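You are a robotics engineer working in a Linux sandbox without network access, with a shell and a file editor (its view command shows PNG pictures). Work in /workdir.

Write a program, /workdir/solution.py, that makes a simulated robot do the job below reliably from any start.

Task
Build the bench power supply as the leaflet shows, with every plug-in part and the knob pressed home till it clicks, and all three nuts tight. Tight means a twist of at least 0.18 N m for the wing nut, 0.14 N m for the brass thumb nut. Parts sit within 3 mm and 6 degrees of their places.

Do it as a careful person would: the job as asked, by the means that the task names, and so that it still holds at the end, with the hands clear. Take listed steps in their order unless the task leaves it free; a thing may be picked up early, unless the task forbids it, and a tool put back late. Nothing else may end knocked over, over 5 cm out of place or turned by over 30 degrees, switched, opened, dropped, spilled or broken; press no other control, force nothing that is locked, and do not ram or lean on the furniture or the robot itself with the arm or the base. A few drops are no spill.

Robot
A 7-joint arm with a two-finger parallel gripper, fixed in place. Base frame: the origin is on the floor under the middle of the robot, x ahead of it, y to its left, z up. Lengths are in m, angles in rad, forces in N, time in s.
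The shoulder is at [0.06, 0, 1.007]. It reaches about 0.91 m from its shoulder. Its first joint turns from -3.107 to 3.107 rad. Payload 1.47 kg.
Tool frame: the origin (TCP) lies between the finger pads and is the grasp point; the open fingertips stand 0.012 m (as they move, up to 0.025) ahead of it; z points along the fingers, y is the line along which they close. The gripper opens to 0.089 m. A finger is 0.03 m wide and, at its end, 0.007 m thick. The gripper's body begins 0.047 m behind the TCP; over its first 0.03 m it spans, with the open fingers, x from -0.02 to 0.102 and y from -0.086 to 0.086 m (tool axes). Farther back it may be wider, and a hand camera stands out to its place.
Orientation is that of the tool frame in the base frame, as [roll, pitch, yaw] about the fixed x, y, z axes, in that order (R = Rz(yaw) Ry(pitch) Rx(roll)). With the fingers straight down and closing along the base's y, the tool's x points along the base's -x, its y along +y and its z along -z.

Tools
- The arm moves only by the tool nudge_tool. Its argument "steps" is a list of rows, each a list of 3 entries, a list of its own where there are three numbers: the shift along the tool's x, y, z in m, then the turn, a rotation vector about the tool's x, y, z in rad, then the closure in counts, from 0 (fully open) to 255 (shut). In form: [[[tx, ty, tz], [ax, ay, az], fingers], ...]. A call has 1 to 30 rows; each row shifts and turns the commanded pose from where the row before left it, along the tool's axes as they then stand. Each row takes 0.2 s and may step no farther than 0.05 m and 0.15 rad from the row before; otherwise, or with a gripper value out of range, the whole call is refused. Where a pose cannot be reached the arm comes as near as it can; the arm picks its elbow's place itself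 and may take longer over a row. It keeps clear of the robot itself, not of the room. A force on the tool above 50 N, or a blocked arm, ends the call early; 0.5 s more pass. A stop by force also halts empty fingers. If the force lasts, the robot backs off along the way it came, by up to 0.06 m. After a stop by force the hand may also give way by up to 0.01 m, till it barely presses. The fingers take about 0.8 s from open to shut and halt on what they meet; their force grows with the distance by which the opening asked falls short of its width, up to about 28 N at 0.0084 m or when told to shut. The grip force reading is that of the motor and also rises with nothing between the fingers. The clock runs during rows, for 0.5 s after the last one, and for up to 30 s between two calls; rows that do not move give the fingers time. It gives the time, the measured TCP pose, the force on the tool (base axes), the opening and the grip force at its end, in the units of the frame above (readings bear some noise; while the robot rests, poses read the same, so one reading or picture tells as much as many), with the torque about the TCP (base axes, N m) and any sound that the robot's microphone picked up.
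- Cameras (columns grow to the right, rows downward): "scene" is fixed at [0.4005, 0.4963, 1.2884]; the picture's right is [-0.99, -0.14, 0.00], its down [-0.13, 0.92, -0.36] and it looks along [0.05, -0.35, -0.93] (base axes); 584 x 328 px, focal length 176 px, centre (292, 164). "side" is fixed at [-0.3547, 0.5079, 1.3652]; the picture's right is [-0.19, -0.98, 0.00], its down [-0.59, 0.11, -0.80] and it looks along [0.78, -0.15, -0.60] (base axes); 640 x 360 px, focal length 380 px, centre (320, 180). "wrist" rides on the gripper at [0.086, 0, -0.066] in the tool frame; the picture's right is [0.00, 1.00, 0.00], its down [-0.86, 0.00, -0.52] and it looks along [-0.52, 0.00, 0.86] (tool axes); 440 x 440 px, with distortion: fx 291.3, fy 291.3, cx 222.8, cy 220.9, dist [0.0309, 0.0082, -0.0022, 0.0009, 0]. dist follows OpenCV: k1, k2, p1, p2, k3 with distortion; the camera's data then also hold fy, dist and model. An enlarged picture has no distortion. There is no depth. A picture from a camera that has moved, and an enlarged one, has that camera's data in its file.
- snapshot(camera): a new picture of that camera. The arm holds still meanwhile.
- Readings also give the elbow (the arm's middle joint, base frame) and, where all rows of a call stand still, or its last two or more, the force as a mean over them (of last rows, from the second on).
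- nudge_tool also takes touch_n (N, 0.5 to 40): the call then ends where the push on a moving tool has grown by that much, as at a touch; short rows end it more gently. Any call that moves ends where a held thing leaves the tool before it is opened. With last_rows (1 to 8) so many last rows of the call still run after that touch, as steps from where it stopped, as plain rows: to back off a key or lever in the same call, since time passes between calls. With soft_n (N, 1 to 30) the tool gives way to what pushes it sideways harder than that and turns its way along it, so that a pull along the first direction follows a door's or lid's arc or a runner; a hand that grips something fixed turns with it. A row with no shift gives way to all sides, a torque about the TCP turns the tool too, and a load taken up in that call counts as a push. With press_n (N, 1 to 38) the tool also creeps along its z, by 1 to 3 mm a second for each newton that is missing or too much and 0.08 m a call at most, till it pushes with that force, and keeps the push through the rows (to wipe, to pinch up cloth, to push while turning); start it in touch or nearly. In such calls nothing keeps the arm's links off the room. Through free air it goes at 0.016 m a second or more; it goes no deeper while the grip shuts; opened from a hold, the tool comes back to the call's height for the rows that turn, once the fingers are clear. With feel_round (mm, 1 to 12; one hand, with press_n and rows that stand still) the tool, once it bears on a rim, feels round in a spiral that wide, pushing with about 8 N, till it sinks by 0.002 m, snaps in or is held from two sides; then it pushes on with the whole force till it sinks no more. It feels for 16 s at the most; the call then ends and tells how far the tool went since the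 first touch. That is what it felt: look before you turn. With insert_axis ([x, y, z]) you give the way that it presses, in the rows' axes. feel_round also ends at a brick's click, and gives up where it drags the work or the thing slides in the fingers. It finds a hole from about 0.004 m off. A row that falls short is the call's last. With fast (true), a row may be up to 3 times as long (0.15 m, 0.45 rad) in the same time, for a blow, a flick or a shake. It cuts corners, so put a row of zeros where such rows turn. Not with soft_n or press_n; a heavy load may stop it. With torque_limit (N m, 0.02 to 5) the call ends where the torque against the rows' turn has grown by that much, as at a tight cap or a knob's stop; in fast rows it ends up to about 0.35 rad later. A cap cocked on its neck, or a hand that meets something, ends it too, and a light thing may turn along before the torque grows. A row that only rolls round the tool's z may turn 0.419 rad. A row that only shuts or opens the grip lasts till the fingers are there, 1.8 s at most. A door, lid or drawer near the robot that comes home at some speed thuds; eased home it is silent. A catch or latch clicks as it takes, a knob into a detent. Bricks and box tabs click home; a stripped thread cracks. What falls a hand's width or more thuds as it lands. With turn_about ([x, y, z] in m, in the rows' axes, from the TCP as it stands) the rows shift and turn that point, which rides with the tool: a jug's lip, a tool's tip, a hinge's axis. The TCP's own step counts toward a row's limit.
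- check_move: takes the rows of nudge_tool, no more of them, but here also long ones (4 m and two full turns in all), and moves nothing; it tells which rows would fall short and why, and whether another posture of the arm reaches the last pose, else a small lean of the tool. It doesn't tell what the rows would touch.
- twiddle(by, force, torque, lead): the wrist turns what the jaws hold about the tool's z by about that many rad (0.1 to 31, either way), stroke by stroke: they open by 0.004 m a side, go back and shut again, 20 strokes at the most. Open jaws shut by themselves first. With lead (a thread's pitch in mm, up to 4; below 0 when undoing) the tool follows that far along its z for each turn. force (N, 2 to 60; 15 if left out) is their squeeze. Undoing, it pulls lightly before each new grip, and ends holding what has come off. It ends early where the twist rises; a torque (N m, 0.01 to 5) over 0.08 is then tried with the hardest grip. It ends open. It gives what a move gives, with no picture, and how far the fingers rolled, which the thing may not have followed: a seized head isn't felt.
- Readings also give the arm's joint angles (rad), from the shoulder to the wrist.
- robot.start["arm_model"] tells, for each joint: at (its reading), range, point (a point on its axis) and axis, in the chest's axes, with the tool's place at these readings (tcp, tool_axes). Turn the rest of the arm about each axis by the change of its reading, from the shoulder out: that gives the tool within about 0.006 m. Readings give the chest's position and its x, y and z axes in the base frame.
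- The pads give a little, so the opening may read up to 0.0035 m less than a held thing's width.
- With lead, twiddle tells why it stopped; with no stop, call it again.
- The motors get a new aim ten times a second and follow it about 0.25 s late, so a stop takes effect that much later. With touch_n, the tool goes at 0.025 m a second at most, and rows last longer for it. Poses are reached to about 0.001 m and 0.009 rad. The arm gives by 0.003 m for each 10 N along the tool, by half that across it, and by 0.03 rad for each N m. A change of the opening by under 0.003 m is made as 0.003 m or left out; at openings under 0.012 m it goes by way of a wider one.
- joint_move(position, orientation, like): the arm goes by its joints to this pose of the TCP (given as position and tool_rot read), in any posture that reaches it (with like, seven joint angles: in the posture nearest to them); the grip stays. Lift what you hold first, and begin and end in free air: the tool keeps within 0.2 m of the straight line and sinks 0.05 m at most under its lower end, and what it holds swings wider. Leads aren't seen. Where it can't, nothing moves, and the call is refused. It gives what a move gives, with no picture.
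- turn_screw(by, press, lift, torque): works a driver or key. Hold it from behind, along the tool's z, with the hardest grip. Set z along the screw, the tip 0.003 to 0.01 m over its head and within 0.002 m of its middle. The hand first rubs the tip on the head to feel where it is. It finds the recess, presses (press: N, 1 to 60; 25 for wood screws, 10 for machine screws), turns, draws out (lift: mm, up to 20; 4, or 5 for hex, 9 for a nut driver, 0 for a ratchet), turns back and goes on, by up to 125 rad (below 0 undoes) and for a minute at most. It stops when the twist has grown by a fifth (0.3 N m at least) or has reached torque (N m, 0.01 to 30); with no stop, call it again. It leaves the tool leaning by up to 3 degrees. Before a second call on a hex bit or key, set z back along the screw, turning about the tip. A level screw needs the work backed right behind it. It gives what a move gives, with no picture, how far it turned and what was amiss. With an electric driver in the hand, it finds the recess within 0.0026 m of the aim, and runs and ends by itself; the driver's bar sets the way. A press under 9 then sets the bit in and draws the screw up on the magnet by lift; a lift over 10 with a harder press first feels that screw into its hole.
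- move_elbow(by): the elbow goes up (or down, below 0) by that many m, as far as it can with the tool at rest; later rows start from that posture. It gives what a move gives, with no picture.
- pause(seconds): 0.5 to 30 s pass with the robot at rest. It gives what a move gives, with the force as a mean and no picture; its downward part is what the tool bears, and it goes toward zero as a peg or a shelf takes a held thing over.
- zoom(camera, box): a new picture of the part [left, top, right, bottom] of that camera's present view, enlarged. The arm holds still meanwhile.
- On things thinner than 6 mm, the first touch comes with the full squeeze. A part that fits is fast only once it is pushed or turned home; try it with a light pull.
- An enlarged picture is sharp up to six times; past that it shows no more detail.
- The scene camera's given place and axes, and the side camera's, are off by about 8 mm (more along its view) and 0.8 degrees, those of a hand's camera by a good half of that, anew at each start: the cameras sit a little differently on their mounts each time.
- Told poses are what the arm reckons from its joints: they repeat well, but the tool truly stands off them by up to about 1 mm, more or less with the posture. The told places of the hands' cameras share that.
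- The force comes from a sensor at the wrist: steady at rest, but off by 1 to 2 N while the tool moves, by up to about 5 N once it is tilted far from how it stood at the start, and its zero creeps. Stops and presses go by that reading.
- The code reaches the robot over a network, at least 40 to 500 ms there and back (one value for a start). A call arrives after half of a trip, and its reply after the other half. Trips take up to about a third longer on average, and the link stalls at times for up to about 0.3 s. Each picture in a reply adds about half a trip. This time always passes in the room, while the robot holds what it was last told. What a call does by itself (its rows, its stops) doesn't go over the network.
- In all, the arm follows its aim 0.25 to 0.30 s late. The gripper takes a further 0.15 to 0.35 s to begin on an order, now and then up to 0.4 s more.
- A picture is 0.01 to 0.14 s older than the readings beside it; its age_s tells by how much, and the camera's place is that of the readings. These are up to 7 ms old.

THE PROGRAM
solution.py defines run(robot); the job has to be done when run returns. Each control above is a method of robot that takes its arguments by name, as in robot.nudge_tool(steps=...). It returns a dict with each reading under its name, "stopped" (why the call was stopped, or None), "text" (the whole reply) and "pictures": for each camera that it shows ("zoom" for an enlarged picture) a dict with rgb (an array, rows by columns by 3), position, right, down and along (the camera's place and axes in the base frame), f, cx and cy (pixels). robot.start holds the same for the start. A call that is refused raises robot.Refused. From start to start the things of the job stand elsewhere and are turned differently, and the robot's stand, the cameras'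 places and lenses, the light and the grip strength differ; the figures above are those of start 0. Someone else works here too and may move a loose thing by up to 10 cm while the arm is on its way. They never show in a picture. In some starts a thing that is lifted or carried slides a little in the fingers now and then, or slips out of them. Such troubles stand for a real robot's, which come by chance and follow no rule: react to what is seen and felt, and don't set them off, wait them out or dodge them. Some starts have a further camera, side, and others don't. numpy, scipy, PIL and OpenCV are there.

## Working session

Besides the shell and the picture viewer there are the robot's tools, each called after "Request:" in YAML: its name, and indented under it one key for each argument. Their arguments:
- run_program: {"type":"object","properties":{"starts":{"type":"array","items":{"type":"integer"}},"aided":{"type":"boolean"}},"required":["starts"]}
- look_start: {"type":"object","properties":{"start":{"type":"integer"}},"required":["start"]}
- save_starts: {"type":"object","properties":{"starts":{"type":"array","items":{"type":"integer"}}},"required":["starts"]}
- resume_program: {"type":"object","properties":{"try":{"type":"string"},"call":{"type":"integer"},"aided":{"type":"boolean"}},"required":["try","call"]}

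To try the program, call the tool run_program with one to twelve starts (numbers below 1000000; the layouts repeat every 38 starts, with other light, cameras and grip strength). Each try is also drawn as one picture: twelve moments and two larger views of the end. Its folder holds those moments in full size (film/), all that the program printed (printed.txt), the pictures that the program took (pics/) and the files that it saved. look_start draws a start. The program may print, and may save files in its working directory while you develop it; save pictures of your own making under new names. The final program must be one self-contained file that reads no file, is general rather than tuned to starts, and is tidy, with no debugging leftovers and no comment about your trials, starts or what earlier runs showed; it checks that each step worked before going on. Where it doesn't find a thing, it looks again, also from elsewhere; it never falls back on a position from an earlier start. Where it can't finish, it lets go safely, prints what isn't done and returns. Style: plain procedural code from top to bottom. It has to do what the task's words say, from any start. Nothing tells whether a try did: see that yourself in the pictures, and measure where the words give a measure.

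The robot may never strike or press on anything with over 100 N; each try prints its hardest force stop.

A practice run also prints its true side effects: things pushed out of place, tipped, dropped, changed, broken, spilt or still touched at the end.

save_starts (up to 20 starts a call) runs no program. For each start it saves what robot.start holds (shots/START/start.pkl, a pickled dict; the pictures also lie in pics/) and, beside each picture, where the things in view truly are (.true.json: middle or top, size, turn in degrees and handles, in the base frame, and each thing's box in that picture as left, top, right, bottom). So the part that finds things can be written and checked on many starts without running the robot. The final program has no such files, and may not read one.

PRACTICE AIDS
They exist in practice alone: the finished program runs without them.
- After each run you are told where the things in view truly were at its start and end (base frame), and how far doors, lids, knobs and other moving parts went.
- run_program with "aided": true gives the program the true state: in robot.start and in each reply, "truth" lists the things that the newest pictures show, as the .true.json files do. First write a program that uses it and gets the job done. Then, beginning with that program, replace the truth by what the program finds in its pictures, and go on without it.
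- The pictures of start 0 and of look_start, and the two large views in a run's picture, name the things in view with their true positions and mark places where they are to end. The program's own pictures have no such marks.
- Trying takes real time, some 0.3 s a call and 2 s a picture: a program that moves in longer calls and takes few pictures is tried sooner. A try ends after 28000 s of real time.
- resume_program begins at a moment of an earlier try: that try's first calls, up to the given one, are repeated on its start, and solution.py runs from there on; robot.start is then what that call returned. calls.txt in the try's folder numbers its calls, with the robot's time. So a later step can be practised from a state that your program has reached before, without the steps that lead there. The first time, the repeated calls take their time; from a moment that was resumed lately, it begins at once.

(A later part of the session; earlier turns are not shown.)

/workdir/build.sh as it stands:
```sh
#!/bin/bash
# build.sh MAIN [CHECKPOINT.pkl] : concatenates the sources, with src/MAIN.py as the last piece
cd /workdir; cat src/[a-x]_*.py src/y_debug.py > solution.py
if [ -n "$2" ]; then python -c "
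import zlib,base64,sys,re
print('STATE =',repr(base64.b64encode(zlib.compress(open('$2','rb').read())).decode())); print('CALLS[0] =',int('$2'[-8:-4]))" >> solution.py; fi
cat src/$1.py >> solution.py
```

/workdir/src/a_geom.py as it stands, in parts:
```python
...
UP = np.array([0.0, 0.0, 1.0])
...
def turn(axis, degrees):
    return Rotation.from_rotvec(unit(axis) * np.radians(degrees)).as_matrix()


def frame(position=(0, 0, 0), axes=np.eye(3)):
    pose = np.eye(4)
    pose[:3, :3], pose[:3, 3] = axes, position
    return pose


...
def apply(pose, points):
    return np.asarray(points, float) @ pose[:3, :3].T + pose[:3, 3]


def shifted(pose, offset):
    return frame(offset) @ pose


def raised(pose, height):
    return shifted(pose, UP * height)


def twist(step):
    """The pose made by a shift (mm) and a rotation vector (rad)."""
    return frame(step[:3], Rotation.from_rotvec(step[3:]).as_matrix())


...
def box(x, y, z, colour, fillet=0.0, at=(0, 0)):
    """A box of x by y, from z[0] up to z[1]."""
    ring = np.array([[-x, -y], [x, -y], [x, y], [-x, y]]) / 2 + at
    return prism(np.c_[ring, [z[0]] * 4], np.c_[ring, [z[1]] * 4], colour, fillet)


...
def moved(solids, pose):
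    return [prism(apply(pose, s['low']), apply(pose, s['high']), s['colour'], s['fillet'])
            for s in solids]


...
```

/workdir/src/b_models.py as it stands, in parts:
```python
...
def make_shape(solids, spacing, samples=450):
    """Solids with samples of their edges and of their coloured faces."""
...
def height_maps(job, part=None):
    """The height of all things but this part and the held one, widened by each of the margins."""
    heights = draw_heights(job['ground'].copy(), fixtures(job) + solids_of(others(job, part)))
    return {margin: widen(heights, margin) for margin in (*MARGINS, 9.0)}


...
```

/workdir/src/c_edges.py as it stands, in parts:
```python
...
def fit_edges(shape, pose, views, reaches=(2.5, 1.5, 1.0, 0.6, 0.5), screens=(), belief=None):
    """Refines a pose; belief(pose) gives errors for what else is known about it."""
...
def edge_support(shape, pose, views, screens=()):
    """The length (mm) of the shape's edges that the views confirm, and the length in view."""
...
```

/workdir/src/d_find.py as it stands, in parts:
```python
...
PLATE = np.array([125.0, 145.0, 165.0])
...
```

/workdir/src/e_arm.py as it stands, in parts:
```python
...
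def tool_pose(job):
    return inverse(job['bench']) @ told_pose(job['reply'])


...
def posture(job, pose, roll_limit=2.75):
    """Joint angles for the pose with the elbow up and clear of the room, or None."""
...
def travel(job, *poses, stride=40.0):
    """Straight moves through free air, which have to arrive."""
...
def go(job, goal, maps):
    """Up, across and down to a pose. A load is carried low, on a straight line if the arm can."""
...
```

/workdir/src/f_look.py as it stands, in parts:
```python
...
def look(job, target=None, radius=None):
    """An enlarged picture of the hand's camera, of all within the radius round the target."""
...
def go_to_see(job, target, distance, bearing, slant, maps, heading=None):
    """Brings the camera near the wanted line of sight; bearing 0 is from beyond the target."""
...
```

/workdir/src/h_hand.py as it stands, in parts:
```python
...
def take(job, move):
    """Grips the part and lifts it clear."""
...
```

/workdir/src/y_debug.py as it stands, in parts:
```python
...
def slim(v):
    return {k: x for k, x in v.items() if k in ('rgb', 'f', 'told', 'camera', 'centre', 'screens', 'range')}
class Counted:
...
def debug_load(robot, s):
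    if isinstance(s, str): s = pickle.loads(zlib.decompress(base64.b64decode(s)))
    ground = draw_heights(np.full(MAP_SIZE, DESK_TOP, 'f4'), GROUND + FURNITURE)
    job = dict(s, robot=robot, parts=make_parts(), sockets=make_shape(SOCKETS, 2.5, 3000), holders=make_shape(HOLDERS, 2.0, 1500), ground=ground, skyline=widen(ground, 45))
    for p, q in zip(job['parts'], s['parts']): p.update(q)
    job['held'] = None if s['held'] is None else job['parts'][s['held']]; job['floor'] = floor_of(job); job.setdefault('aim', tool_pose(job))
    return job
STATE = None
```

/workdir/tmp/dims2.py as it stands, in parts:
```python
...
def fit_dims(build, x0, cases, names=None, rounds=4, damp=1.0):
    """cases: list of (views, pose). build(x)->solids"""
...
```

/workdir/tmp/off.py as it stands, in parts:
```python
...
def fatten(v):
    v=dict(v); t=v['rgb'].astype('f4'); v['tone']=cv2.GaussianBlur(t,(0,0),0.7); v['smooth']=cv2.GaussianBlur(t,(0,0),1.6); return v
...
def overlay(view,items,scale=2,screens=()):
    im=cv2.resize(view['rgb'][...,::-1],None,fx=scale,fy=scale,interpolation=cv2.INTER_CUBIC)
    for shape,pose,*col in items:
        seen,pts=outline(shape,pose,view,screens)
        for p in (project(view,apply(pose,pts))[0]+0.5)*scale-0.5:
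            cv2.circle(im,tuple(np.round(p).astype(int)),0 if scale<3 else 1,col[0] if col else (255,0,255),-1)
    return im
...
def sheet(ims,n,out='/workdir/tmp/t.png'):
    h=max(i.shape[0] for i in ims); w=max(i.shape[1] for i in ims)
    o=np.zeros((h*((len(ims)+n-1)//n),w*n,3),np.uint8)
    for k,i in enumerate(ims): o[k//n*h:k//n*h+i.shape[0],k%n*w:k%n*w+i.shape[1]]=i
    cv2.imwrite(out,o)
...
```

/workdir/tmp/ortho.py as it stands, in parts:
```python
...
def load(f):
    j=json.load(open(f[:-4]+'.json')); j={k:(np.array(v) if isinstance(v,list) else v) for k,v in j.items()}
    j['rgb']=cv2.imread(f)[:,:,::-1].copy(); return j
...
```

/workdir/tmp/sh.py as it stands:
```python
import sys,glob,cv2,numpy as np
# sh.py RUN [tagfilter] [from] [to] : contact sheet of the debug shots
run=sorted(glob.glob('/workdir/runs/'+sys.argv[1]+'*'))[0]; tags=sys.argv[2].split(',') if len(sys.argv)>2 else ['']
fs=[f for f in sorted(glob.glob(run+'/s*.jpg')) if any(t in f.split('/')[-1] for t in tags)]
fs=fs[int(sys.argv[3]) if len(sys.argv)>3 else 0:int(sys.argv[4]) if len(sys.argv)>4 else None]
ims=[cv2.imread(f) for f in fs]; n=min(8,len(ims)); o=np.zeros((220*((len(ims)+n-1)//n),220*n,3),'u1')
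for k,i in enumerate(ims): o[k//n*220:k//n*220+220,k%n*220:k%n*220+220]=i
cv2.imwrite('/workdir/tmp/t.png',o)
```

```bash
cd /workdir; grep -v "creep.*None" runs/021_start1/log.txt | uniq -f1 | cut -c1-230; python tmp/sh.py 021
```

```text
 247  move capacitor shift 0.11 0 0 w 25 drop 0.0 [32. 32.] tcp in part [ 0.   21.92 21.5 ] to [256.44 131.96  12.44]
 253   close capacitor c0.57 e0.82  [381.14 187.26  12.25] up [-0.  1.  0.] [ 0.42 -0.31 -0.32] [ 0.   -0.    0.15]
 253  move capacitor shift 0.11 0 0 w 25 drop 0.0 [32. 32.] tcp in part [-0.   21.92 21.5 ] to [256.44 131.96  12.44]
 258   grip 25 24.8 27.9 [-0.1, -0.1, -0.4] short 0.37 False
 264   held capacitor c0.00 e0.95  [276.21 140.51  29.06] up [-0.  1. -0.] [-0.26 -0.59 -0.26] [ 0.   -0.12  0.1 ]
 266   creep -3 [0.28 0.45 3.22] [-0.1  -0.35  0.23] [-0.2, 0.9, 0.1] stopped in row 6: the force on the tool chang
 266   down 0.22 True
 268  move capacitor turn 0.02 29l 60h w 25 drop 0.0 [32. 32.] tcp in part [-0.07 18.64 28.8 ] to [276. 140.   0.]
 274   close capacitor c0.51 e0.93 LEAN [276.57 140.09  12.71] up [-0.11  0.99 -0.  ] [ 0.16 -0.32  0.17] [-5.75 -1.78 -0.16]
 274  move capacitor turn 0.02 30l 60h w 25 drop 0.0 [32. 32.] tcp in part [-2.02 18.53 28.8 ] to [276. 140.   0.]
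 278   creep 0 [ 0.22 -0.1   2.1 ] [ 0.   -0.1  -0.26] [-0.5, 0.2, 0.5] stopped in row 4: the force on the tool chang
 280   grip 25 24.8 27.6 [-0.2, 0.1, -0.5] short 2.1 True
 286   held*0.58 capacitor c0.00 e0.73  [277.33 140.79  39.01] up [-0.02  0.08  1.  ] [ 0.79 -0.65 -2.04] [-0.04 -4.53 -0.06]
 288   creep -3 [ 0.71 -0.13  5.76] [ 0.05 -0.01 -0.1 ] [0.4, 1.2, 0.5] stopped in row 4: the force on the tool chang
 288   down 2.76 True
 290  move capacitor mount 0.01 0 0 w 25 drop 0.0 [32. 32.] tcp in part [-0.    0.   40.25] to [ 20.55 216.15  11.58]
 296   close capacitor c0.21 e0.86  [280.   141.51  21.05] up [ 0. -0.  1.] [ 3.27  1.67 -0.1 ] [ 0.  -0.  -2.4]
 296  move capacitor mount 0.01 0 0 w 25 drop 0.0 [32. 32.] tcp in part [-0.   -0.   40.25] to [ 20.55 216.15  11.58]
 301   grip 25 24.8 27.9 [-0.6, 0.1, -0.3] short -0.06 False
 307   held capacitor c0.00 e0.92  [ 19.69 216.83  55.64] up [ 0.01 -0.    1.  ] [-0.11 -0.7  -0.07] [-0.04 -0.11 -0.01]
 308   local [-0.38  0.48  0.19] [ 0.    0.   -0.14] [ 900. 1102.]
 312   creep -1.5 [-0.51 -0.24 10.92] [0.3  0.08 0.04] [-0.4, 0.3, -0.6] stopped in row 4: the force on the tool chang
 312   in 9.42 True [ 19.99 216.11  21.  ]
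 312    touch [ 19.61 216.59  21.19] aim [0.17 0.14 0.01] [-0.4, 0.3, -0.6] [-0.06, -0.05, 0.01] 0.0248 ["stopped in row 4: the force on the tool changed by as much as was asked; the commanded pose now lies on the row's line, as f
 313    press 8 {} [ 20.05 217.08  13.09] aim [-0.26 -0.43  0.  ] [-2.9, -3.4, 8.4] [-0.19, 0.12, 0.01] 0.0248 []
 314    ease [ 20.04 217.01  13.19] aim [-0.26 -0.29  0.  ] [-0.7, -0.5, 1.9] [-0.08, 0.02, 0.01] 0.0248 []
 315    press 14 {} [ 20.13 217.15  12.99] aim [-0.33 -0.5   0.  ] [-4.4, -5.0, 13.7] [-0.31, 0.19, 0.02] 0.0248 []
 316    ease [ 20.11 217.08  13.2 ] aim [-0.33 -0.36 -0.  ] [-0.4, 0.1, 1.9] [-0.1, 0.01, 0.0] 0.0248 []
 317    press 20 {} [ 20.   216.83  11.99] aim [-0.26 -0.29  0.  ] [-6.8, -7.5, 20.2] [-0.3, 0.16, 0.0] 0.0248 ['heard: snap']
 318    ease [ 20.   216.69  12.09] aim [-0.26 -0.14  0.  ] [-0.3, 0.7, 0.1] [-0.05, -0.07, -0.01] 0.0248 []
 319    press 26 {} [ 20.   216.83  11.99] aim [-0.26 -0.29  0.  ] [-9.4, -11.0, 26.6] [-0.34, 0.26, -0.02] 0.0248 []
 320    ease [ 20.   216.83  12.09] aim [-0.26 -0.29  0.  ] [-0.4, 0.5, 0.2] [-0.05, -0.05, -0.01] 0.0248 []
 321    press 32 {} [ 20.14 216.97   8.29] aim [-0.4  -0.43  0.  ] [-8.6, -11.0, 25.2] [-0.31, 0.33, -0.01] 0.0248 []
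 322    ease [ 20.15 216.92   8.29] aim [-0.33 -0.36  0.  ] [0.4, -1.0, 1.7] [-0.1, 0.03, -0.03] 0.0248 []
 323   held*0.46 capacitor c0.00 e0.77  [ 19.85 216.89  32.82] up [0.   0.01 1.  ] [-0.28 -0.07 -3.38] [ 0.01 -0.51 -0.  ]
 325 CHECKPOINT capacitor clock 480 cpu 11
 325  move capacitor turn 0.03 44h 45l w 25 drop 0.0 [32. 32.] tcp in part [ 0.   16.62 38.12] to [294. -16.   0.]
 331   close capacitor c0.56 e0.71  [399.59 -19.87  12.55] up [0. 1. 0.] [ 0.5  -0.28 -0.02] [ 0.  -0.  -0.3]
 331  move capacitor turn 0.03 36h 52l w 25 drop 0.0 [32. 32.] tcp in part [ 0.   17.87 34.97] to [294. -16.   0.]
 336   grip 25 24.400000000000002 27.8 [0.3, 1.1, -0.1] short -0.88 False
 342   held capacitor c0.00 e0.91  [294.5  -15.53  38.2 ] up [-0.  0.  1.] [-0.51 -0.48 -0.43] [ 0.03  0.45 -0.03]
 344   creep -3 [-0.17 -0.11  2.8 ] [ 0.17 -0.12  0.29] [-0.7, 0.3, -0.1] stopped in row 5: the force on the tool chang
 344   down -0.2 True
 346  move capacitor mount 0.01 0 0 w 25 drop 0.0 [32. 32.] tcp in part [ 0.   -0.   40.25] to [ 64.55 216.19  11.6 ]
 352   close capacitor c0.32 e0.90  [293.3  -15.64  21.13] up [-0.  0.  1.] [-0.56  0.53 -0.05] [-0.   -0.    2.64]
 352  move capacitor mount 0.01 0 0 w 25 drop 0.0 [32. 32.] tcp in part [ 0.    0.   40.25] to [ 64.55 216.19  11.6 ]
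 357   grip 25 24.8 27.3 [-0.1, 0.5, 0.3] short -0.28 False
 363   held capacitor c0.00 e0.92  [ 64.37 216.65  55.53] up [0. 0. 1.] [-0.01 -0.76 -0.02] [-0.1  -0.05 -0.01]
 364   local [-0.56  0.72  0.25] [-0.    0.   -0.07] [671. 976.]
 368   creep -1.5 [0.43 0.43 2.74] [-0.16 -0.12  0.01] [-0.3, 0.3, 0.4] stopped in row 5: the force on the tool chang
 368   in 1.24 True [ 65.07 216.51  12.83]
 368    touch [ 64.5  217.23  13.08] aim [-0.39 -0.51 -0.01] [-0.3, 0.3, 0.4] [-0.04, -0.03, 0.0] 0.0248 ["stopped in row 5: the force on the tool changed by as much as was asked; the commanded pose now lies on the row's line, as 
 369    press 8 {} [ 64.29 217.59  12.98] aim [ 0.  0. -0.] [-3.1, -2.6, 8.8] [-0.17, 0.1, -0.02] 0.0248 []
 370    ease [ 64.29 217.59  13.08] aim [0. 0. 0.] [-0.7, -0.1, 2.3] [-0.06, -0.03, 0.0] 0.0248 []
 371    press 14 {} [ 64.22 217.66  12.88] aim [ 0.07 -0.07  0.  ] [-5.4, -5.0, 15.1] [-0.24, 0.11, -0.02] 0.0248 []
 372    ease [ 64.29 217.44  13.08] aim [ 0.    0.14 -0.  ] [-0.3, 0.6, 0.4] [-0.07, -0.05, 0.0] 0.0248 []
 373    press 20 {} [ 64.01 217.16  11.78] aim [0.28 0.42 0.  ] [-7.8, -7.6, 19.8] [-0.24, 0.14, -0.02] 0.0248 ['heard: snap']
 374    ease [ 64.01 217.16  11.78] aim [0.28 0.42 0.  ] [-1.1, -0.2, 2.0] [-0.1, -0.04, -0.03] 0.0248 []
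 375    press 26 {} [ 64.02 217.26  11.78] aim [0.28 0.28 0.  ] [-10.2, -10.3, 27.4] [-0.38, 0.26, -0.03] 0.0248 []
 376    ease [ 64.01 217.16  11.78] aim [0.28 0.42 0.  ] [0.0, 0.8, 0.0] [-0.1, -0.03, -0.03] 0.0248 []
 377    press 32 {} [ 64.37 217.19   8.68] aim [-0.07  0.35  0.  ] [-10.3, -10.2, 27.0] [-0.42, 0.22, -0.02] 0.0248 []
 378    ease [ 64.3  217.12   8.68] aim [-0.    0.42  0.  ] [-0.1, -0.8, 2.0] [-0.16, -0.07, -0.03] 0.0248 []
 379   held*0.47 capacitor c0.00 e0.78  [ 64.   217.08  33.1 ] up [ 0. -0.  1.] [-0.26  0.05 -3.27] [ 0.08 -0.32 -0.  ]
 381 CHECKPOINT capacitor clock 557 cpu 15
 381  move rectifier turn 0.03 44h 45l w 28 drop 0.0 [35. 35.] tcp in part [16.29 -0.   31.29] to [-342.  104.    6.]
 387   close rectifier c0.63 e0.88  [-204.4    -7.54   13.97] up [ 1.  0. -0.] [ 0.1   0.04 -0.03] [ 0.    0.   -0.05]
 387  move rectifier turn 0.02 45h 45l w 28 drop 0.0 [35. 35.] tcp in part [16.29  0.   31.29] to [-342.  104.    6.]
 392   grip 28 28.0 28.0 [0.1, 1.4, -0.5] short 0.13 False
 398   held rectifier c0.00 e0.92  [-342.    103.83   34.16] up [-0.  0.  1.] [-0.63 -0.3  -0.54] [-0.03 -0.45  0.01]
 400   creep -3 [-0.39  0.34  2.99] [-0.1   0.21 -0.11] [-0.7, 0.6, 0.4] stopped in row 5: the force on the tool chang
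 400   down -0.01 True
 402  move rectifier mount 0.02 0 0 w 28 drop 0.0 [35. 35.] tcp in part [ 0.   -0.   35.56] to [-29.45 216.1   19.57]
 408   close rectifier c0.18 e0.69  [-342.77  104.45   18.04] up [-0.  0.  1.] [-0.29  0.12 -0.02] [-0.   -0.    0.01]
 408  move rectifier mount 0.01 0 0 w 28 drop 0.0 [35. 35.] tcp in part [ 0.    0.   35.56] to [-29.45 216.1   19.57]
 413   grip 28 28.0 27.6 [-0.3, 0.9, 0.2] short 0.27 False
 419   held rectifier c0.00 e0.91  [-28.64 216.27  54.71] up [-0. -0.  1.] [-0.14  0.33 -0.05] [ 0.06 -0.27 -0.01]
 420   local [-0.32  0.75  0.02] [ 0.   -0.    0.02] [674. 825.]
 424   creep -1.5 [-0.01  0.27  3.03] [-0.19  0.01  0.13] [-0.6, 0.6, 0.2] stopped in row 5: the force on the tool chang
 424   in 1.53 True [-29.47 216.25  21.1 ]
 424    touch [-29.78 217.    21.11] aim [-0.02 -0.22  0.  ] [-0.6, 0.6, 0.2] [-0.13, -0.07, 0.0] 0.028 ["stopped in row 5: the force on the tool changed by as much as was asked; the commanded pose now lies on the row's line, as f
 425    press 8 {} [-29.86 217.25  21.01] aim [-0.02 -0.36  0.  ] [-2.1, -1.7, 7.9] [-0.21, 0.01, -0.03] 0.028 []
 426    ease [-29.79 216.62  21.11] aim [-0.09  0.28  0.  ] [0.4, 1.4, 2.0] [-0.11, -0.02, -0.01] 0.028 []
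 427    press 14 {} [-29.93 217.33  20.91] aim [ 0.05 -0.43  0.  ] [-2.8, -2.5, 13.6] [-0.27, 0.05, -0.04] 0.028 []
 428    ease [-29.64 216.62  21.11] aim [-0.16  0.21 -0.  ] [-0.4, 0.6, 0.8] [-0.12, -0.04, 0.0] 0.028 []
 429    press 20 {} [-29.86 217.04  20.21] aim [-0.02 -0.22  0.  ] [-5.8, -7.1, 18.9] [-0.39, 0.17, -0.04] 0.028 ['heard: snap']
 430    ease [-29.86 217.04  20.21] aim [-0.02 -0.22  0.  ] [-0.9, -0.1, 2.0] [-0.09, -0.02, -0.05] 0.028 []
 431    press 26 {} [-29.79 217.32  19.81] aim [-0.09 -0.43  0.  ] [-8.5, -10.5, 25.6] [-0.38, 0.18, -0.03] 0.028 []
 432    ease [-29.78 217.4   19.81] aim [-0.09 -0.43  0.  ] [1.3, 2.8, 1.6] [-0.03, -0.04, -0.02] 0.028 []
 433    press 32 {} [-29.68 218.53  16.71] aim [-0.  0.  0.] [-6.6, -8.0, 27.0] [-0.34, 0.09, -0.02] 0.028 []
 434    ease [-29.61 218.46  16.81] aim [-0.07  0.07  0.  ] [2.9, 4.8, 0.1] [0.04, -0.14, -0.03] 0.028 []
 435   held*0.67 rectifier c0.00 e0.85  [-30.01 217.57  32.48] up [-0.    0.02  1.  ] [-0.78 -0.44 -3.68] [-0.06  0.58  0.04]
 437 CHECKPOINT rectifier clock 635 cpu 20
 437  move terminal block hold 0.26 30l 60h w 31 drop 2.0 [38. 38.] tcp in part [23.05  0.   24.81] to [345.  30.   8.]
 443   close terminal block c0.75 e0.79  [226.38  -3.47   6.46] up [ 1. -0. -0.] [-0.21  0.3  -0.04] [-0.    0.    0.28]
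 443  move terminal block hold 0.25 30l 60h w 31 drop 2.0 [38. 38.] tcp in part [23.05  0.   24.81] to [345.  30.   8.]
 448   grip 31 30.8 27.7 [-0.4, 1.3, 0.5] short -0.08 False
 454   held terminal block c0.00 e0.82  [344.37  30.28  32.89] up [-0.01 -0.    1.  ] [1.11 0.1  1.06] [-0.01  0.71  0.02]
 455   local [0.3  0.04 0.2 ] [ 0.    0.   -0.12] [157. 206.]
 459   in 1.84 False [344.83  29.65   9.85]
 459    touch [345.13  29.74  10.04] aim [0.16 0.43 0.16] [-0.4, 0.4, -0.5] [0.02, -0.02, 0.0] 0.0308 []
 461  move terminal block mount 0.02 0 0 w 13 drop 0.0 [20. 20.] tcp in part [ 0.   -0.   35.28] to [116.63 132.23  19.61]
 467   close terminal block c0.80 e0.87  [346.02  30.63  16.66] up [0. 0. 1.] [ 0.88  0.89 -2.04] [ 0.04 -0.03  0.04]
 467  move terminal block mount 0.01 0 0 w 13 drop 0.0 [20. 20.] tcp in part [ 0.    0.   35.28] to [116.63 132.23  19.61]
 472   grip 13 12.8 28.2 [-0.3, 0.8, -0.2] short -0.06 False
 478   held terminal block c0.00 e0.88  [116.37 133.34  52.88] up [0.   0.01 1.  ] [-0.21 -0.29 -0.2 ] [-0.01  0.71 -0.01]
 479   local [-1.06  0.79 -0.22] [-0.    0.   -0.05] [709. 945.]
 483   creep -1.5 [-0.24  0.63  3.23] [-0.09 -0.05  0.1 ] [-0.5, 0.8, 0.3] stopped in row 6: the force on the tool chang
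 483   in 1.73 True [116.41 132.8   21.35]
 483    touch [115.36 133.59  21.13] aim [ 0.24 -0.63 -0.  ] [-0.5, 0.8, 0.3] [-0.14, -0.06, 0.0] 0.0128 ["stopped in row 6: the force on the tool changed by as much as was asked; the commanded pose now lies on the row's line, as 
 484    press 8 {} [115.36 133.73  20.93] aim [ 0.24 -0.63  0.  ] [-3.0, -1.0, 8.9] [-0.18, -0.01, 0.0] 0.0128 []
 485    ease [115.5  133.1   21.03] aim [ 0.1  -0.06  0.  ] [-0.1, 1.6, 2.2] [-0.13, -0.1, 0.0] 0.0128 []
 486    press 14 {} [115.57 133.8   20.73] aim [ 0.03 -0.7   0.  ] [-4.5, -2.4, 15.4] [-0.2, 0.06, -0.02] 0.0128 []
 487    ease [115.71 132.88  20.93] aim [-0.11  0.15 -0.  ] [-0.3, 0.8, 2.3] [-0.11, -0.02, 0.01] 0.0128 []
 488    press 20 {} [115.56 133.16  19.93] aim [-0.04  0.08  0.  ] [-7.1, -4.6, 20.2] [-0.1, 0.01, -0.01] 0.0128 ['heard: snap']
 489    ease [115.64 133.09  19.93] aim [-0.04  0.08  0.  ] [-1.3, 0.4, 2.2] [-0.05, -0.2, 0.01] 0.0132 []
 490    press 26 {} [115.64 133.1   19.83] aim [0.03 0.01 0.  ] [-10.7, -8.0, 26.9] [-0.3, 0.08, 0.02] 0.0132 []
 491    ease [115.71 133.13  19.83] aim [-0.11  0.15  0.  ] [-1.4, -0.2, 2.3] [0.06, -0.24, 0.0] 0.0128 []
 492    press 32 {} [115.71 133.16  19.73] aim [-0.04  0.08  0.  ] [-11.9, -9.1, 32.0] [-0.2, 0.16, 0.0] 0.0132 []
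 493    ease [115.71 133.23  19.83] aim [-0.11  0.01  0.  ] [-0.6, 0.1, -0.1] [0.06, -0.19, 0.02] 0.0128 []
 494   held terminal block c0.00 e0.75  [115.92 133.04  28.6 ] up [0.   0.02 1.  ] [-0.14  0.22 -0.12] [0.02 0.67 0.  ]
 496 CHECKPOINT terminal block clock 712 cpu 23
 496  move regulator card mount 0.01 0 0 w 11 drop 0.0 [18. 18.] tcp in part [ 1.3  8.  54.3] to [116.56 206.23  19.62]
 502   close regulator card c0.03 e0.68 LEAN [345.15 130.4   32.24] up [-0.01  0.04  1.  ] [0.23 0.24 1.17] [ 2.48  0.59 -0.65]
 502  move regulator card mount 0.01 2 0 w 11 drop 0.0 [18. 18.] tcp in part [ 1.3  8.  54.3] to [116.56 206.23  19.62]
 507   grip 11 11.2 27.6 [-0.2, 0.0, 0.1] short -0.05 False
 513   held regulator card c0.00 e0.74  [116.87 205.85  66.82] up [0.   0.01 1.  ] [-0.07 -0.13 -0.07] [-0.04  0.32 -0.02]
 514   local [-0.71  0.97 -0.17] [0.   0.01 0.05] [ 868. 1045.]
 518   creep -1.5 [ 0.17  0.03 12.43] [-0.08 -0.1  -0.2 ] [-0.8, 0.5, 0.9] stopped in row 3: the force on the tool chang
 518   in 10.93 True [116.8  206.19  30.56]
 518    touch [116.1  207.16  30.39] aim [-0.02 -0.06  0.  ] [-0.8, 0.5, 0.9] [-0.11, -0.07, 0.01] 0.0112 ["stopped in row 3: the force on the tool changed by as much as was asked; the commanded pose now lies on the row's line, as
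 519    press 10 {'feel_round': 3} [112.75 208.3   23.79] aim [ 0. -0.  0.] [1.0, 1.0, -0.8] [-0.13, -0.21, 0.01] 0.0112 ['stopped in row 6: it sank and bears again, or is held from two sides; the commanded pose is now the measure
 520    ease [112.77 208.33  23.81] aim [-0.   -0.14  0.  ] [-0.5, 0.3, 2.4] [-0.22, -0.03, 0.0] 0.0112 []
 521    press 8 {} [112.84 208.3   23.82] aim [-0.07 -0.21  0.  ] [-2.5, -1.2, 7.5] [-0.28, 0.01, 0.01] 0.0112 []
 522    ease [112.84 208.3   23.82] aim [-0.07 -0.21  0.  ] [-0.4, 0.2, 2.3] [-0.15, -0.02, 0.02] 0.0112 []
 523    press 14 {} [112.64 208.15  23.03] aim [ 0.07 -0.07  0.  ] [-5.1, -3.6, 13.7] [-0.29, 0.12, 0.01] 0.0112 []
 524    ease [112.62 208.16  23.03] aim [ 0.07 -0.07  0.  ] [0.0, 1.2, 0.4] [-0.2, -0.02, 0.0] 0.0112 []
 525    press 20 {} [112.85 208.23  23.03] aim [-0.14 -0.14  0.  ] [-8.4, -6.4, 20.8] [-0.38, 0.24, 0.01] 0.0112 []
 526    ease [112.87 208.26  23.01] aim [-0.07 -0.07  0.  ] [-0.6, 0.4, 2.2] [-0.2, -0.05, 0.01] 0.0112 []
 527    press 26 {} [112.92 208.3   22.93] aim [-0.21 -0.21  0.  ] [-10.2, -8.7, 26.3] [-0.39, 0.29, 0.02] 0.0112 []
 528    ease [112.79 208.37  22.99] aim [ 0.07 -0.07  0.  ] [0.2, 0.4, 0.3] [-0.16, -0.11, 0.02] 0.0112 []
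 529    press 32 {} [113.09 208.62  22.77] aim [-0.21 -0.21  0.  ] [-13.3, -12.1, 32.7] [-0.36, 0.31, 0.04] 0.0112 []
 530    ease [113.08 208.61  22.76] aim [-0.   -0.14  0.  ] [1.0, -1.0, 0.0] [-0.12, -0.27, 0.02] 0.0112 []
 531   held regulator card c0.00 e0.73  [113.51 208.57  46.08] up [ 0.02 -0.03  1.  ] [-0.3  -0.   -0.31] [ 0.05 -0.9  -0.05]
 533 CHECKPOINT regulator card clock 774 cpu 25
```

View /workdir/tmp/t.png

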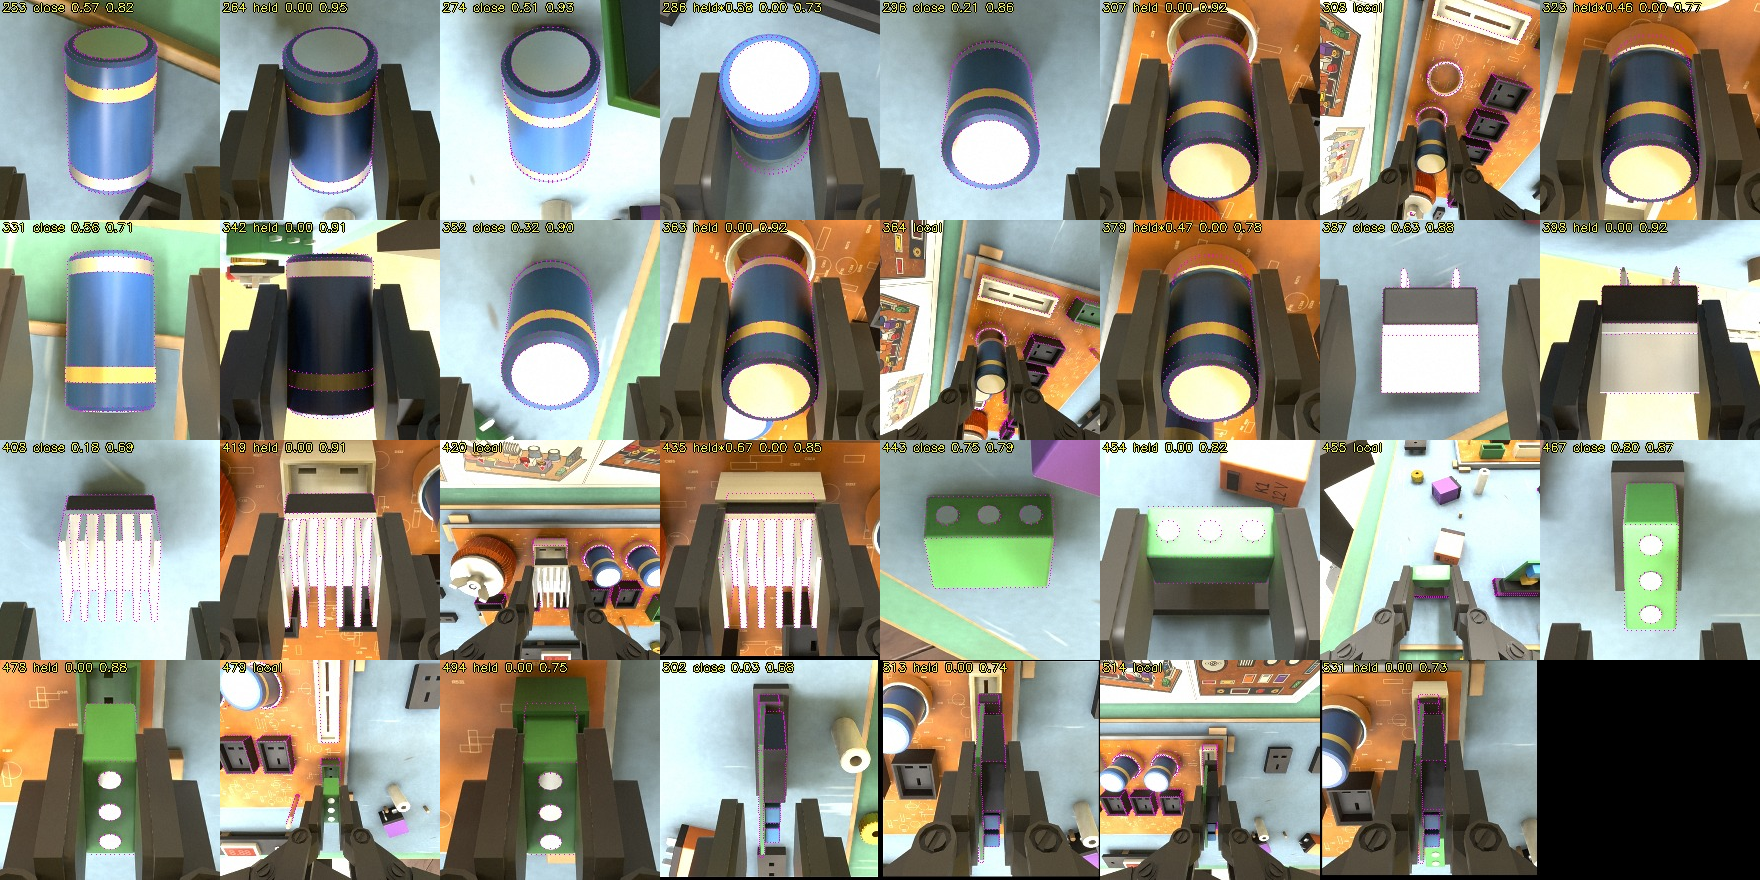

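```bash
cd /workdir
cat > src/z_exp.py <<'E'
def run(robot):
    robot = Counted(robot)
    job = debug_load(robot, STATE)
    part = job['parts'][8]; S = np.array([116, 206, 42.]); V = []
    maps = height_maps(job)
    for b, s in ((0, 0), (-90, 55), (90, 50), (180, 30), (-130, 45)):
        go_to_see(job, S, 200, b, s, maps); V.append(slim(look(job, S, 48)))
    move = dict(part=part, tool=part['pose'] @ frame((1.3, 8, 54.3), turn(UP, 90) @ turn((0, 1, 0), 180)), normal=UP, gaps=(20, 20), width=11)
    if posture(job, move['tool']) is None: move['tool'] = move['tool'] @ frame(axes=turn(UP, 180))
    job['gap'] = 20; go(job, raised(move['tool'], 40), maps); take(job, move)
    travel(job, raised(job['aim'], 60))
    T = job['bench'] @ tool_pose(job) @ job['in hand']
    for k, yaw in enumerate((0, 60)):
        travel(job, job['aim'] @ frame(axes=turn(UP, yaw)))
        for cam in ('scene', 'side'):
            p = robot.start['pictures'].get(cam) or robot.snapshot(camera=cam)['pictures'][cam]
            d = apply(T, (0, 0, 20)) / 1000 - np.array(p['position']); u = p['cx'] + p['f'] * (d @ p['right']) / (d @ p['along']); v = p['cy'] + p['f'] * (d @ p['down']) / (d @ p['along'])
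            h = p['f'] * 0.07 / (d @ p['along'])
            cv2.imwrite(f'x_{cam}{k}.png', robot.zoom(camera=cam, box=[int(u - 1.7 * h), int(v - h), int(u + 1.7 * h), int(v + h)])['pictures']['zoom']['rgb'][..., ::-1])
    pickle.dump(V, open('views.pkl', 'wb'))
    S = np.array([116, 206, 25.]); job['held'] = None
    travel(job, shifted(job['aim'], (60, -40, 0)))
    W = [slim(look(job, S, 48)), slim(look(job, np.array([344, 130, 8.]), 48))]
    pickle.dump(V + W, open('views.pkl', 'wb'))
E
./build.sh z_exp runs/021_start1/c0533.pkl
```

```text
(no output)
```

Request:
resume_program:
  try: "021_start1"
  call: 533

```text
start 1: the program ran to its end; ended at 813 s after 43 calls; force stops 0; side effects: psu card is still touched; picture: runs/022_start1/film.png
truly, at the start (base frame, m): red rubber pad middle [0.162, 0.685, 0.762], turned -45.0 degrees; copper ring transformer middle [0.095, 0.645, 0.765], turned -56.0 degrees; steel clamp disc middle [0.035, 0.558, 0.764], turned -45.0 degrees; white spacer middle [0.464, 0.232, 0.768], turned 34.0 degrees; white spacer middle [0.623, 0.121, 0.768], turned -65.0 degrees; black meter panel middle [0.254, 0.296, 0.77], turned -45.0 degrees; wing nut middle [0.148, 0.492, 0.757], turned -48.0 degrees; orange plug-in relay middle [0.5, 0.123, 0.761], turned -57.0 degrees; white plug-in relay middle [0.642, 0.072, 0.75], turned -107.0 degrees; purple plug-in relay middle [0.434, 0.192, 0.761], turned -107.0 degrees; red blade fuse middle [0.049, 0.477, 0.756], turned 156.0 degrees; yellow blade fuse middle [0.148, 0.573, 0.756], turned 122.0 degrees; finned rectifier middle [0.104, 0.436, 0.765], turned 45.0 degrees; green regulator card middle [0.59, 0.144, 0.782], turned -45.0 degrees; green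 terminal block middle [0.411, 0.133, 0.757], turned 27.0 degrees; blue can capacitor middle [0.522, 0.0, 0.763], turned 47.0 degrees
truly, at the end (base frame, m): red rubber pad middle [0.333, 0.513, 0.764], turned -39.0 degrees; copper ring transformer middle [0.334, 0.514, 0.78], turned -37.0 degrees; steel clamp disc middle [0.334, 0.514, 0.797], turned -43.0 degrees; white spacer middle [0.464, 0.233, 0.768], turned 34.0 degrees; white spacer middle [0.623, 0.121, 0.768], turned -65.0 degrees; black meter panel middle [0.254, 0.297, 0.77], turned -45.0 degrees; wing nut middle [0.334, 0.514, 0.808], turned -85.0 degrees; orange plug-in relay middle [0.501, 0.124, 0.761], turned -52.0 degrees; white plug-in relay middle [0.642, 0.072, 0.75], turned -107.0 degrees; purple plug-in relay middle [0.434, 0.193, 0.761], turned -104.0 degrees; red blade fuse middle [0.049, 0.478, 0.756], turned 156.0 degrees; yellow blade fuse middle [0.148, 0.573, 0.756], turned 122.0 degrees; finned rectifier middle [0.386, 0.471, 0.783], turned -45.0 degrees; green regulator card middle [0.494, 0.301, 0.87], turned -105.0 degrees; green terminal block middle [0.43, 0.309, 0.78], turned -45.0 degrees; blue can capacitor middle [0.452, 0.405, 0.784], turned -19.0 degrees
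```

```bash
cd /workdir/tmp; ls ../runs/022_start1; cat > t4.py <<'E'
from off import *
job=debug_load(None,pickle.load(open('/workdir/runs/021_start1/c0533.pkl','rb')))
V=[fatten(v) for v in pickle.load(open('/workdir/runs/022_start1/views.pkl','rb'))]
part=job['parts'][8]
sheet([overlay(v,[(part['shape'],part['pose']),(job['sockets'],job['board'],(0,255,255))],1) for v in V[:6]]+[cv2.resize(cv2.imread(f),(440,250)) for f in sorted(glob.glob('/workdir/runs/022_start1/x_*'))[1:3]],4)
E
python t4.py
```

```text
calls.txt
calls_full.txt
film
film.png
log.txt
pics
printed.txt
solution.py
views.pkl
x_scene0.png
x_scene1.png
x_side0.png
x_side1.png
```

View /workdir/tmp/t.png

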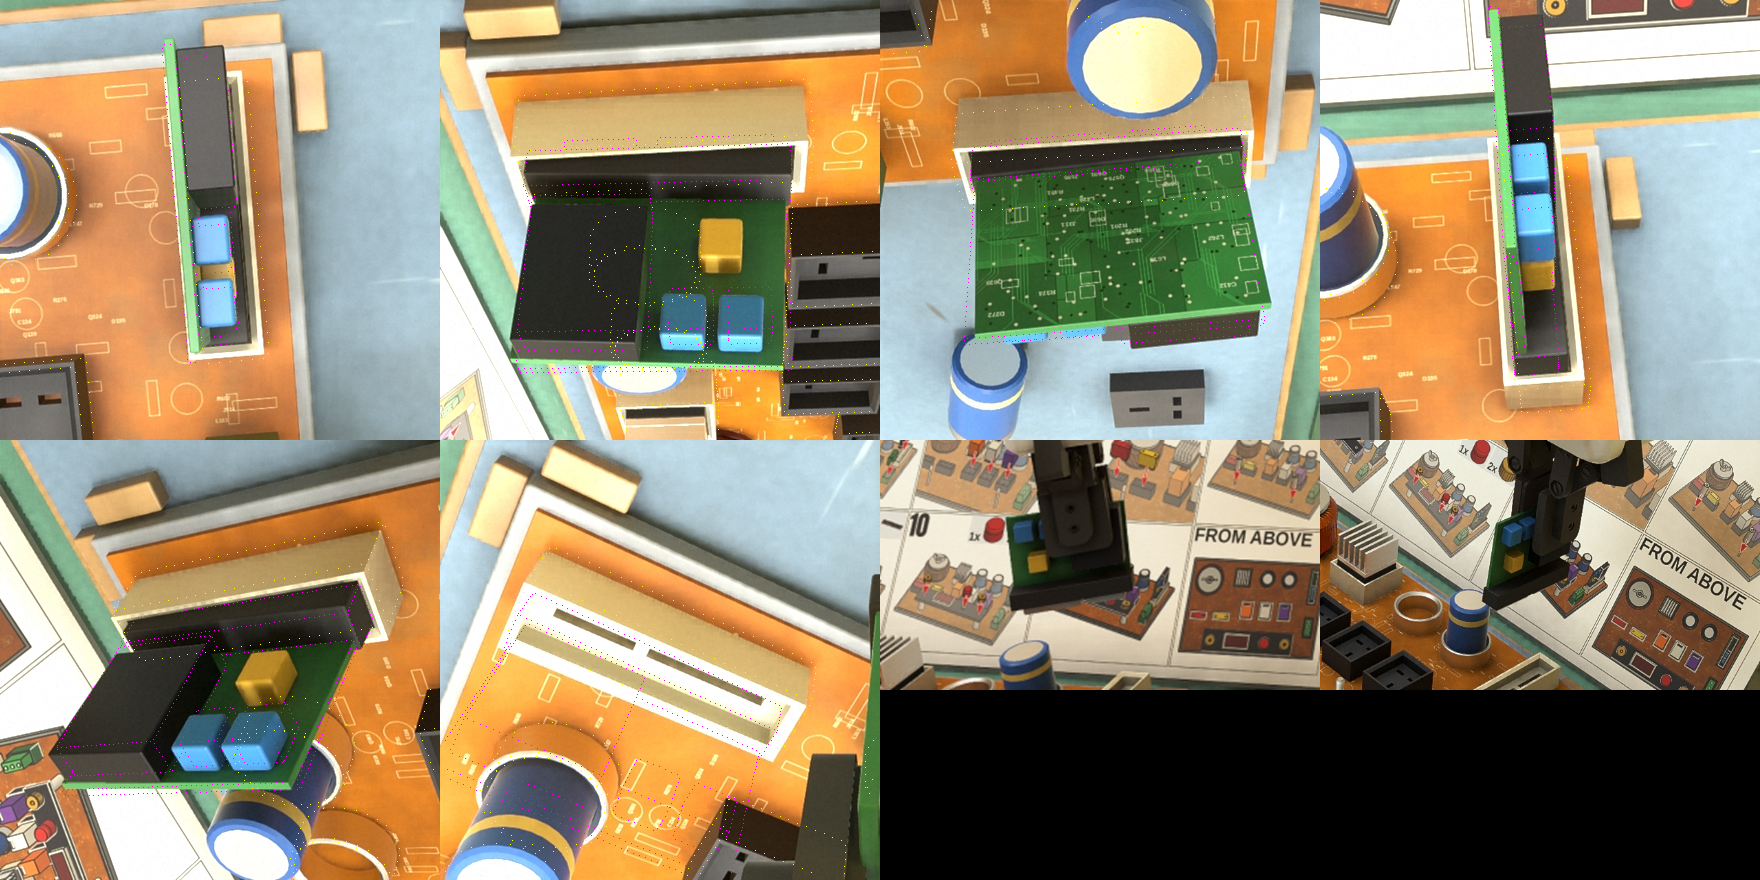

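```bash
cd /workdir/tmp; cat > t5.py <<'E'
from dims2 import *
job=debug_load(None,pickle.load(open('/workdir/runs/021_start1/c0533.pkl','rb')))
V=[fatten(v) for v in pickle.load(open('/workdir/runs/022_start1/views.pkl','rb'))]
part=job['parts'][8]
sock=make_shape([box(15.8,65.8,(12,28),'ivory',at=(116,206))],1.0)
ps=fit_edges(sock,job['board'],V[:6],(2.5,1.5,1,.6,.5),screens=moved(part['shape']['solids'],part['pose']),belief=level); print('socket',apply(ps,(116,206,28)))
for v in V: v['screens']=v['screens']+moved([box(15.8,65.8,(12,28),'ivory',at=(116,206))],ps)
def build(x):
    bw,bl,bh,bx,px,pl,ph,hw,hl,h0,h1,hy,cw,cl,c0,c1,cy1,cy2,yy,y0,y1=x
    f=px+0.8
    return [box(bw,bl,(0,bh),'black',0.3,at=(bx,0)),box(1.6,pl,(bh,ph),'card',at=(px,0)),box(hw,hl,(h0,h1),'black',0.3,at=(f+hw/2,hy)),
      *[box(cw,cl,(c0,c1),'blue',0.7,at=(f+cw/2,y)) for y in (cy1,cy2)],box(cw,cl,(y0,y1),'yellow',0.7,at=(f+cw/2,yy))]
x0=[10,60,10,0,-3.2,58,52,9,26,14,48,14.2,7.3,9,37,47,-8.2,-20.4,-15,19,28]
sh=make_shape(build(x0),1.0)
best=max((fit_edges(sh,part['pose']@twist(np.array([0,dy,dz,rx,0,0])),V[:5],(3,2,1.5,1,.7)) for dy in (-2,0,2) for dz in (-2,0) for rx in (-.07,0,.07)),key=lambda p:edge_support(sh,p,V[:5])[0])
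print(best, np.divide(*edge_support(sh,best,V[:5])))
x,poses,sh=fit_dims(build,x0,[(V[:5],best)],rounds=6)
print(poses[0])
sheet([overlay(v,[(sh,poses[0])],1.33,v['screens']) for v in V[:5]]+[overlay(V[6],[],1.33)],3)
E
python t5.py
```

```text
socket [115.3  207.26  28.2 ]
[[  1.     0.    -0.02 113.05]
 [ -0.     1.     0.07 207.48]
 [  0.02  -0.07   1.    22.02]
 [  0.     0.     0.     1.  ]] 0.6347662025260347
[ 10.18  60.02   9.61   0.08  -3.28  57.95  51.76   9.21  25.86  13.95  47.75  13.81   7.41   8.98  37.07  47.08  -8.07 -20.21 -15.04  19.62  28.18] [np.float64(0.68)]
[ 10.56  60.03   9.47   0.21  -3.41  57.93  51.66   9.26  25.87  13.93  47.63  13.77   7.42   9.03  37.11  47.29  -8.08 -20.17 -15.08  19.76  28.18] [np.float64(0.7)]
[ 10.7   60.07   9.48   0.24  -3.43  57.93  51.65   9.27  25.9   13.9   47.6   13.76   7.42   9.04  37.13  47.31  -8.09 -20.17 -15.1   19.78  28.18] [np.float64(0.7)]
[ 10.72  60.11   9.49   0.25  -3.44  57.93  51.65   9.28  25.91  13.89  47.59  13.75   7.43   9.05  37.14  47.32  -8.1  -20.18 -15.11  19.78  28.17] [np.float64(0.7)]
[ 10.73  60.13   9.5    0.25  -3.44  57.93  51.66   9.28  25.92  13.88  47.59  13.75   7.43   9.05  37.15  47.32  -8.1  -20.18 -15.12  19.78  28.15] [np.float64(0.7)]
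[ 10.74  60.14   9.5    0.25  -3.44  57.93  51.66   9.27  25.92  13.86  47.59  13.75   7.42   9.04  37.15  47.33  -8.1  -20.18 -15.12  19.78  28.15] [np.float64(0.7)]
[[  1.     0.    -0.01 113.13]
 [ -0.     1.     0.07 207.58]
 [  0.01  -0.07   1.    22.39]
 [  0.     0.     0.     1.  ]]
```

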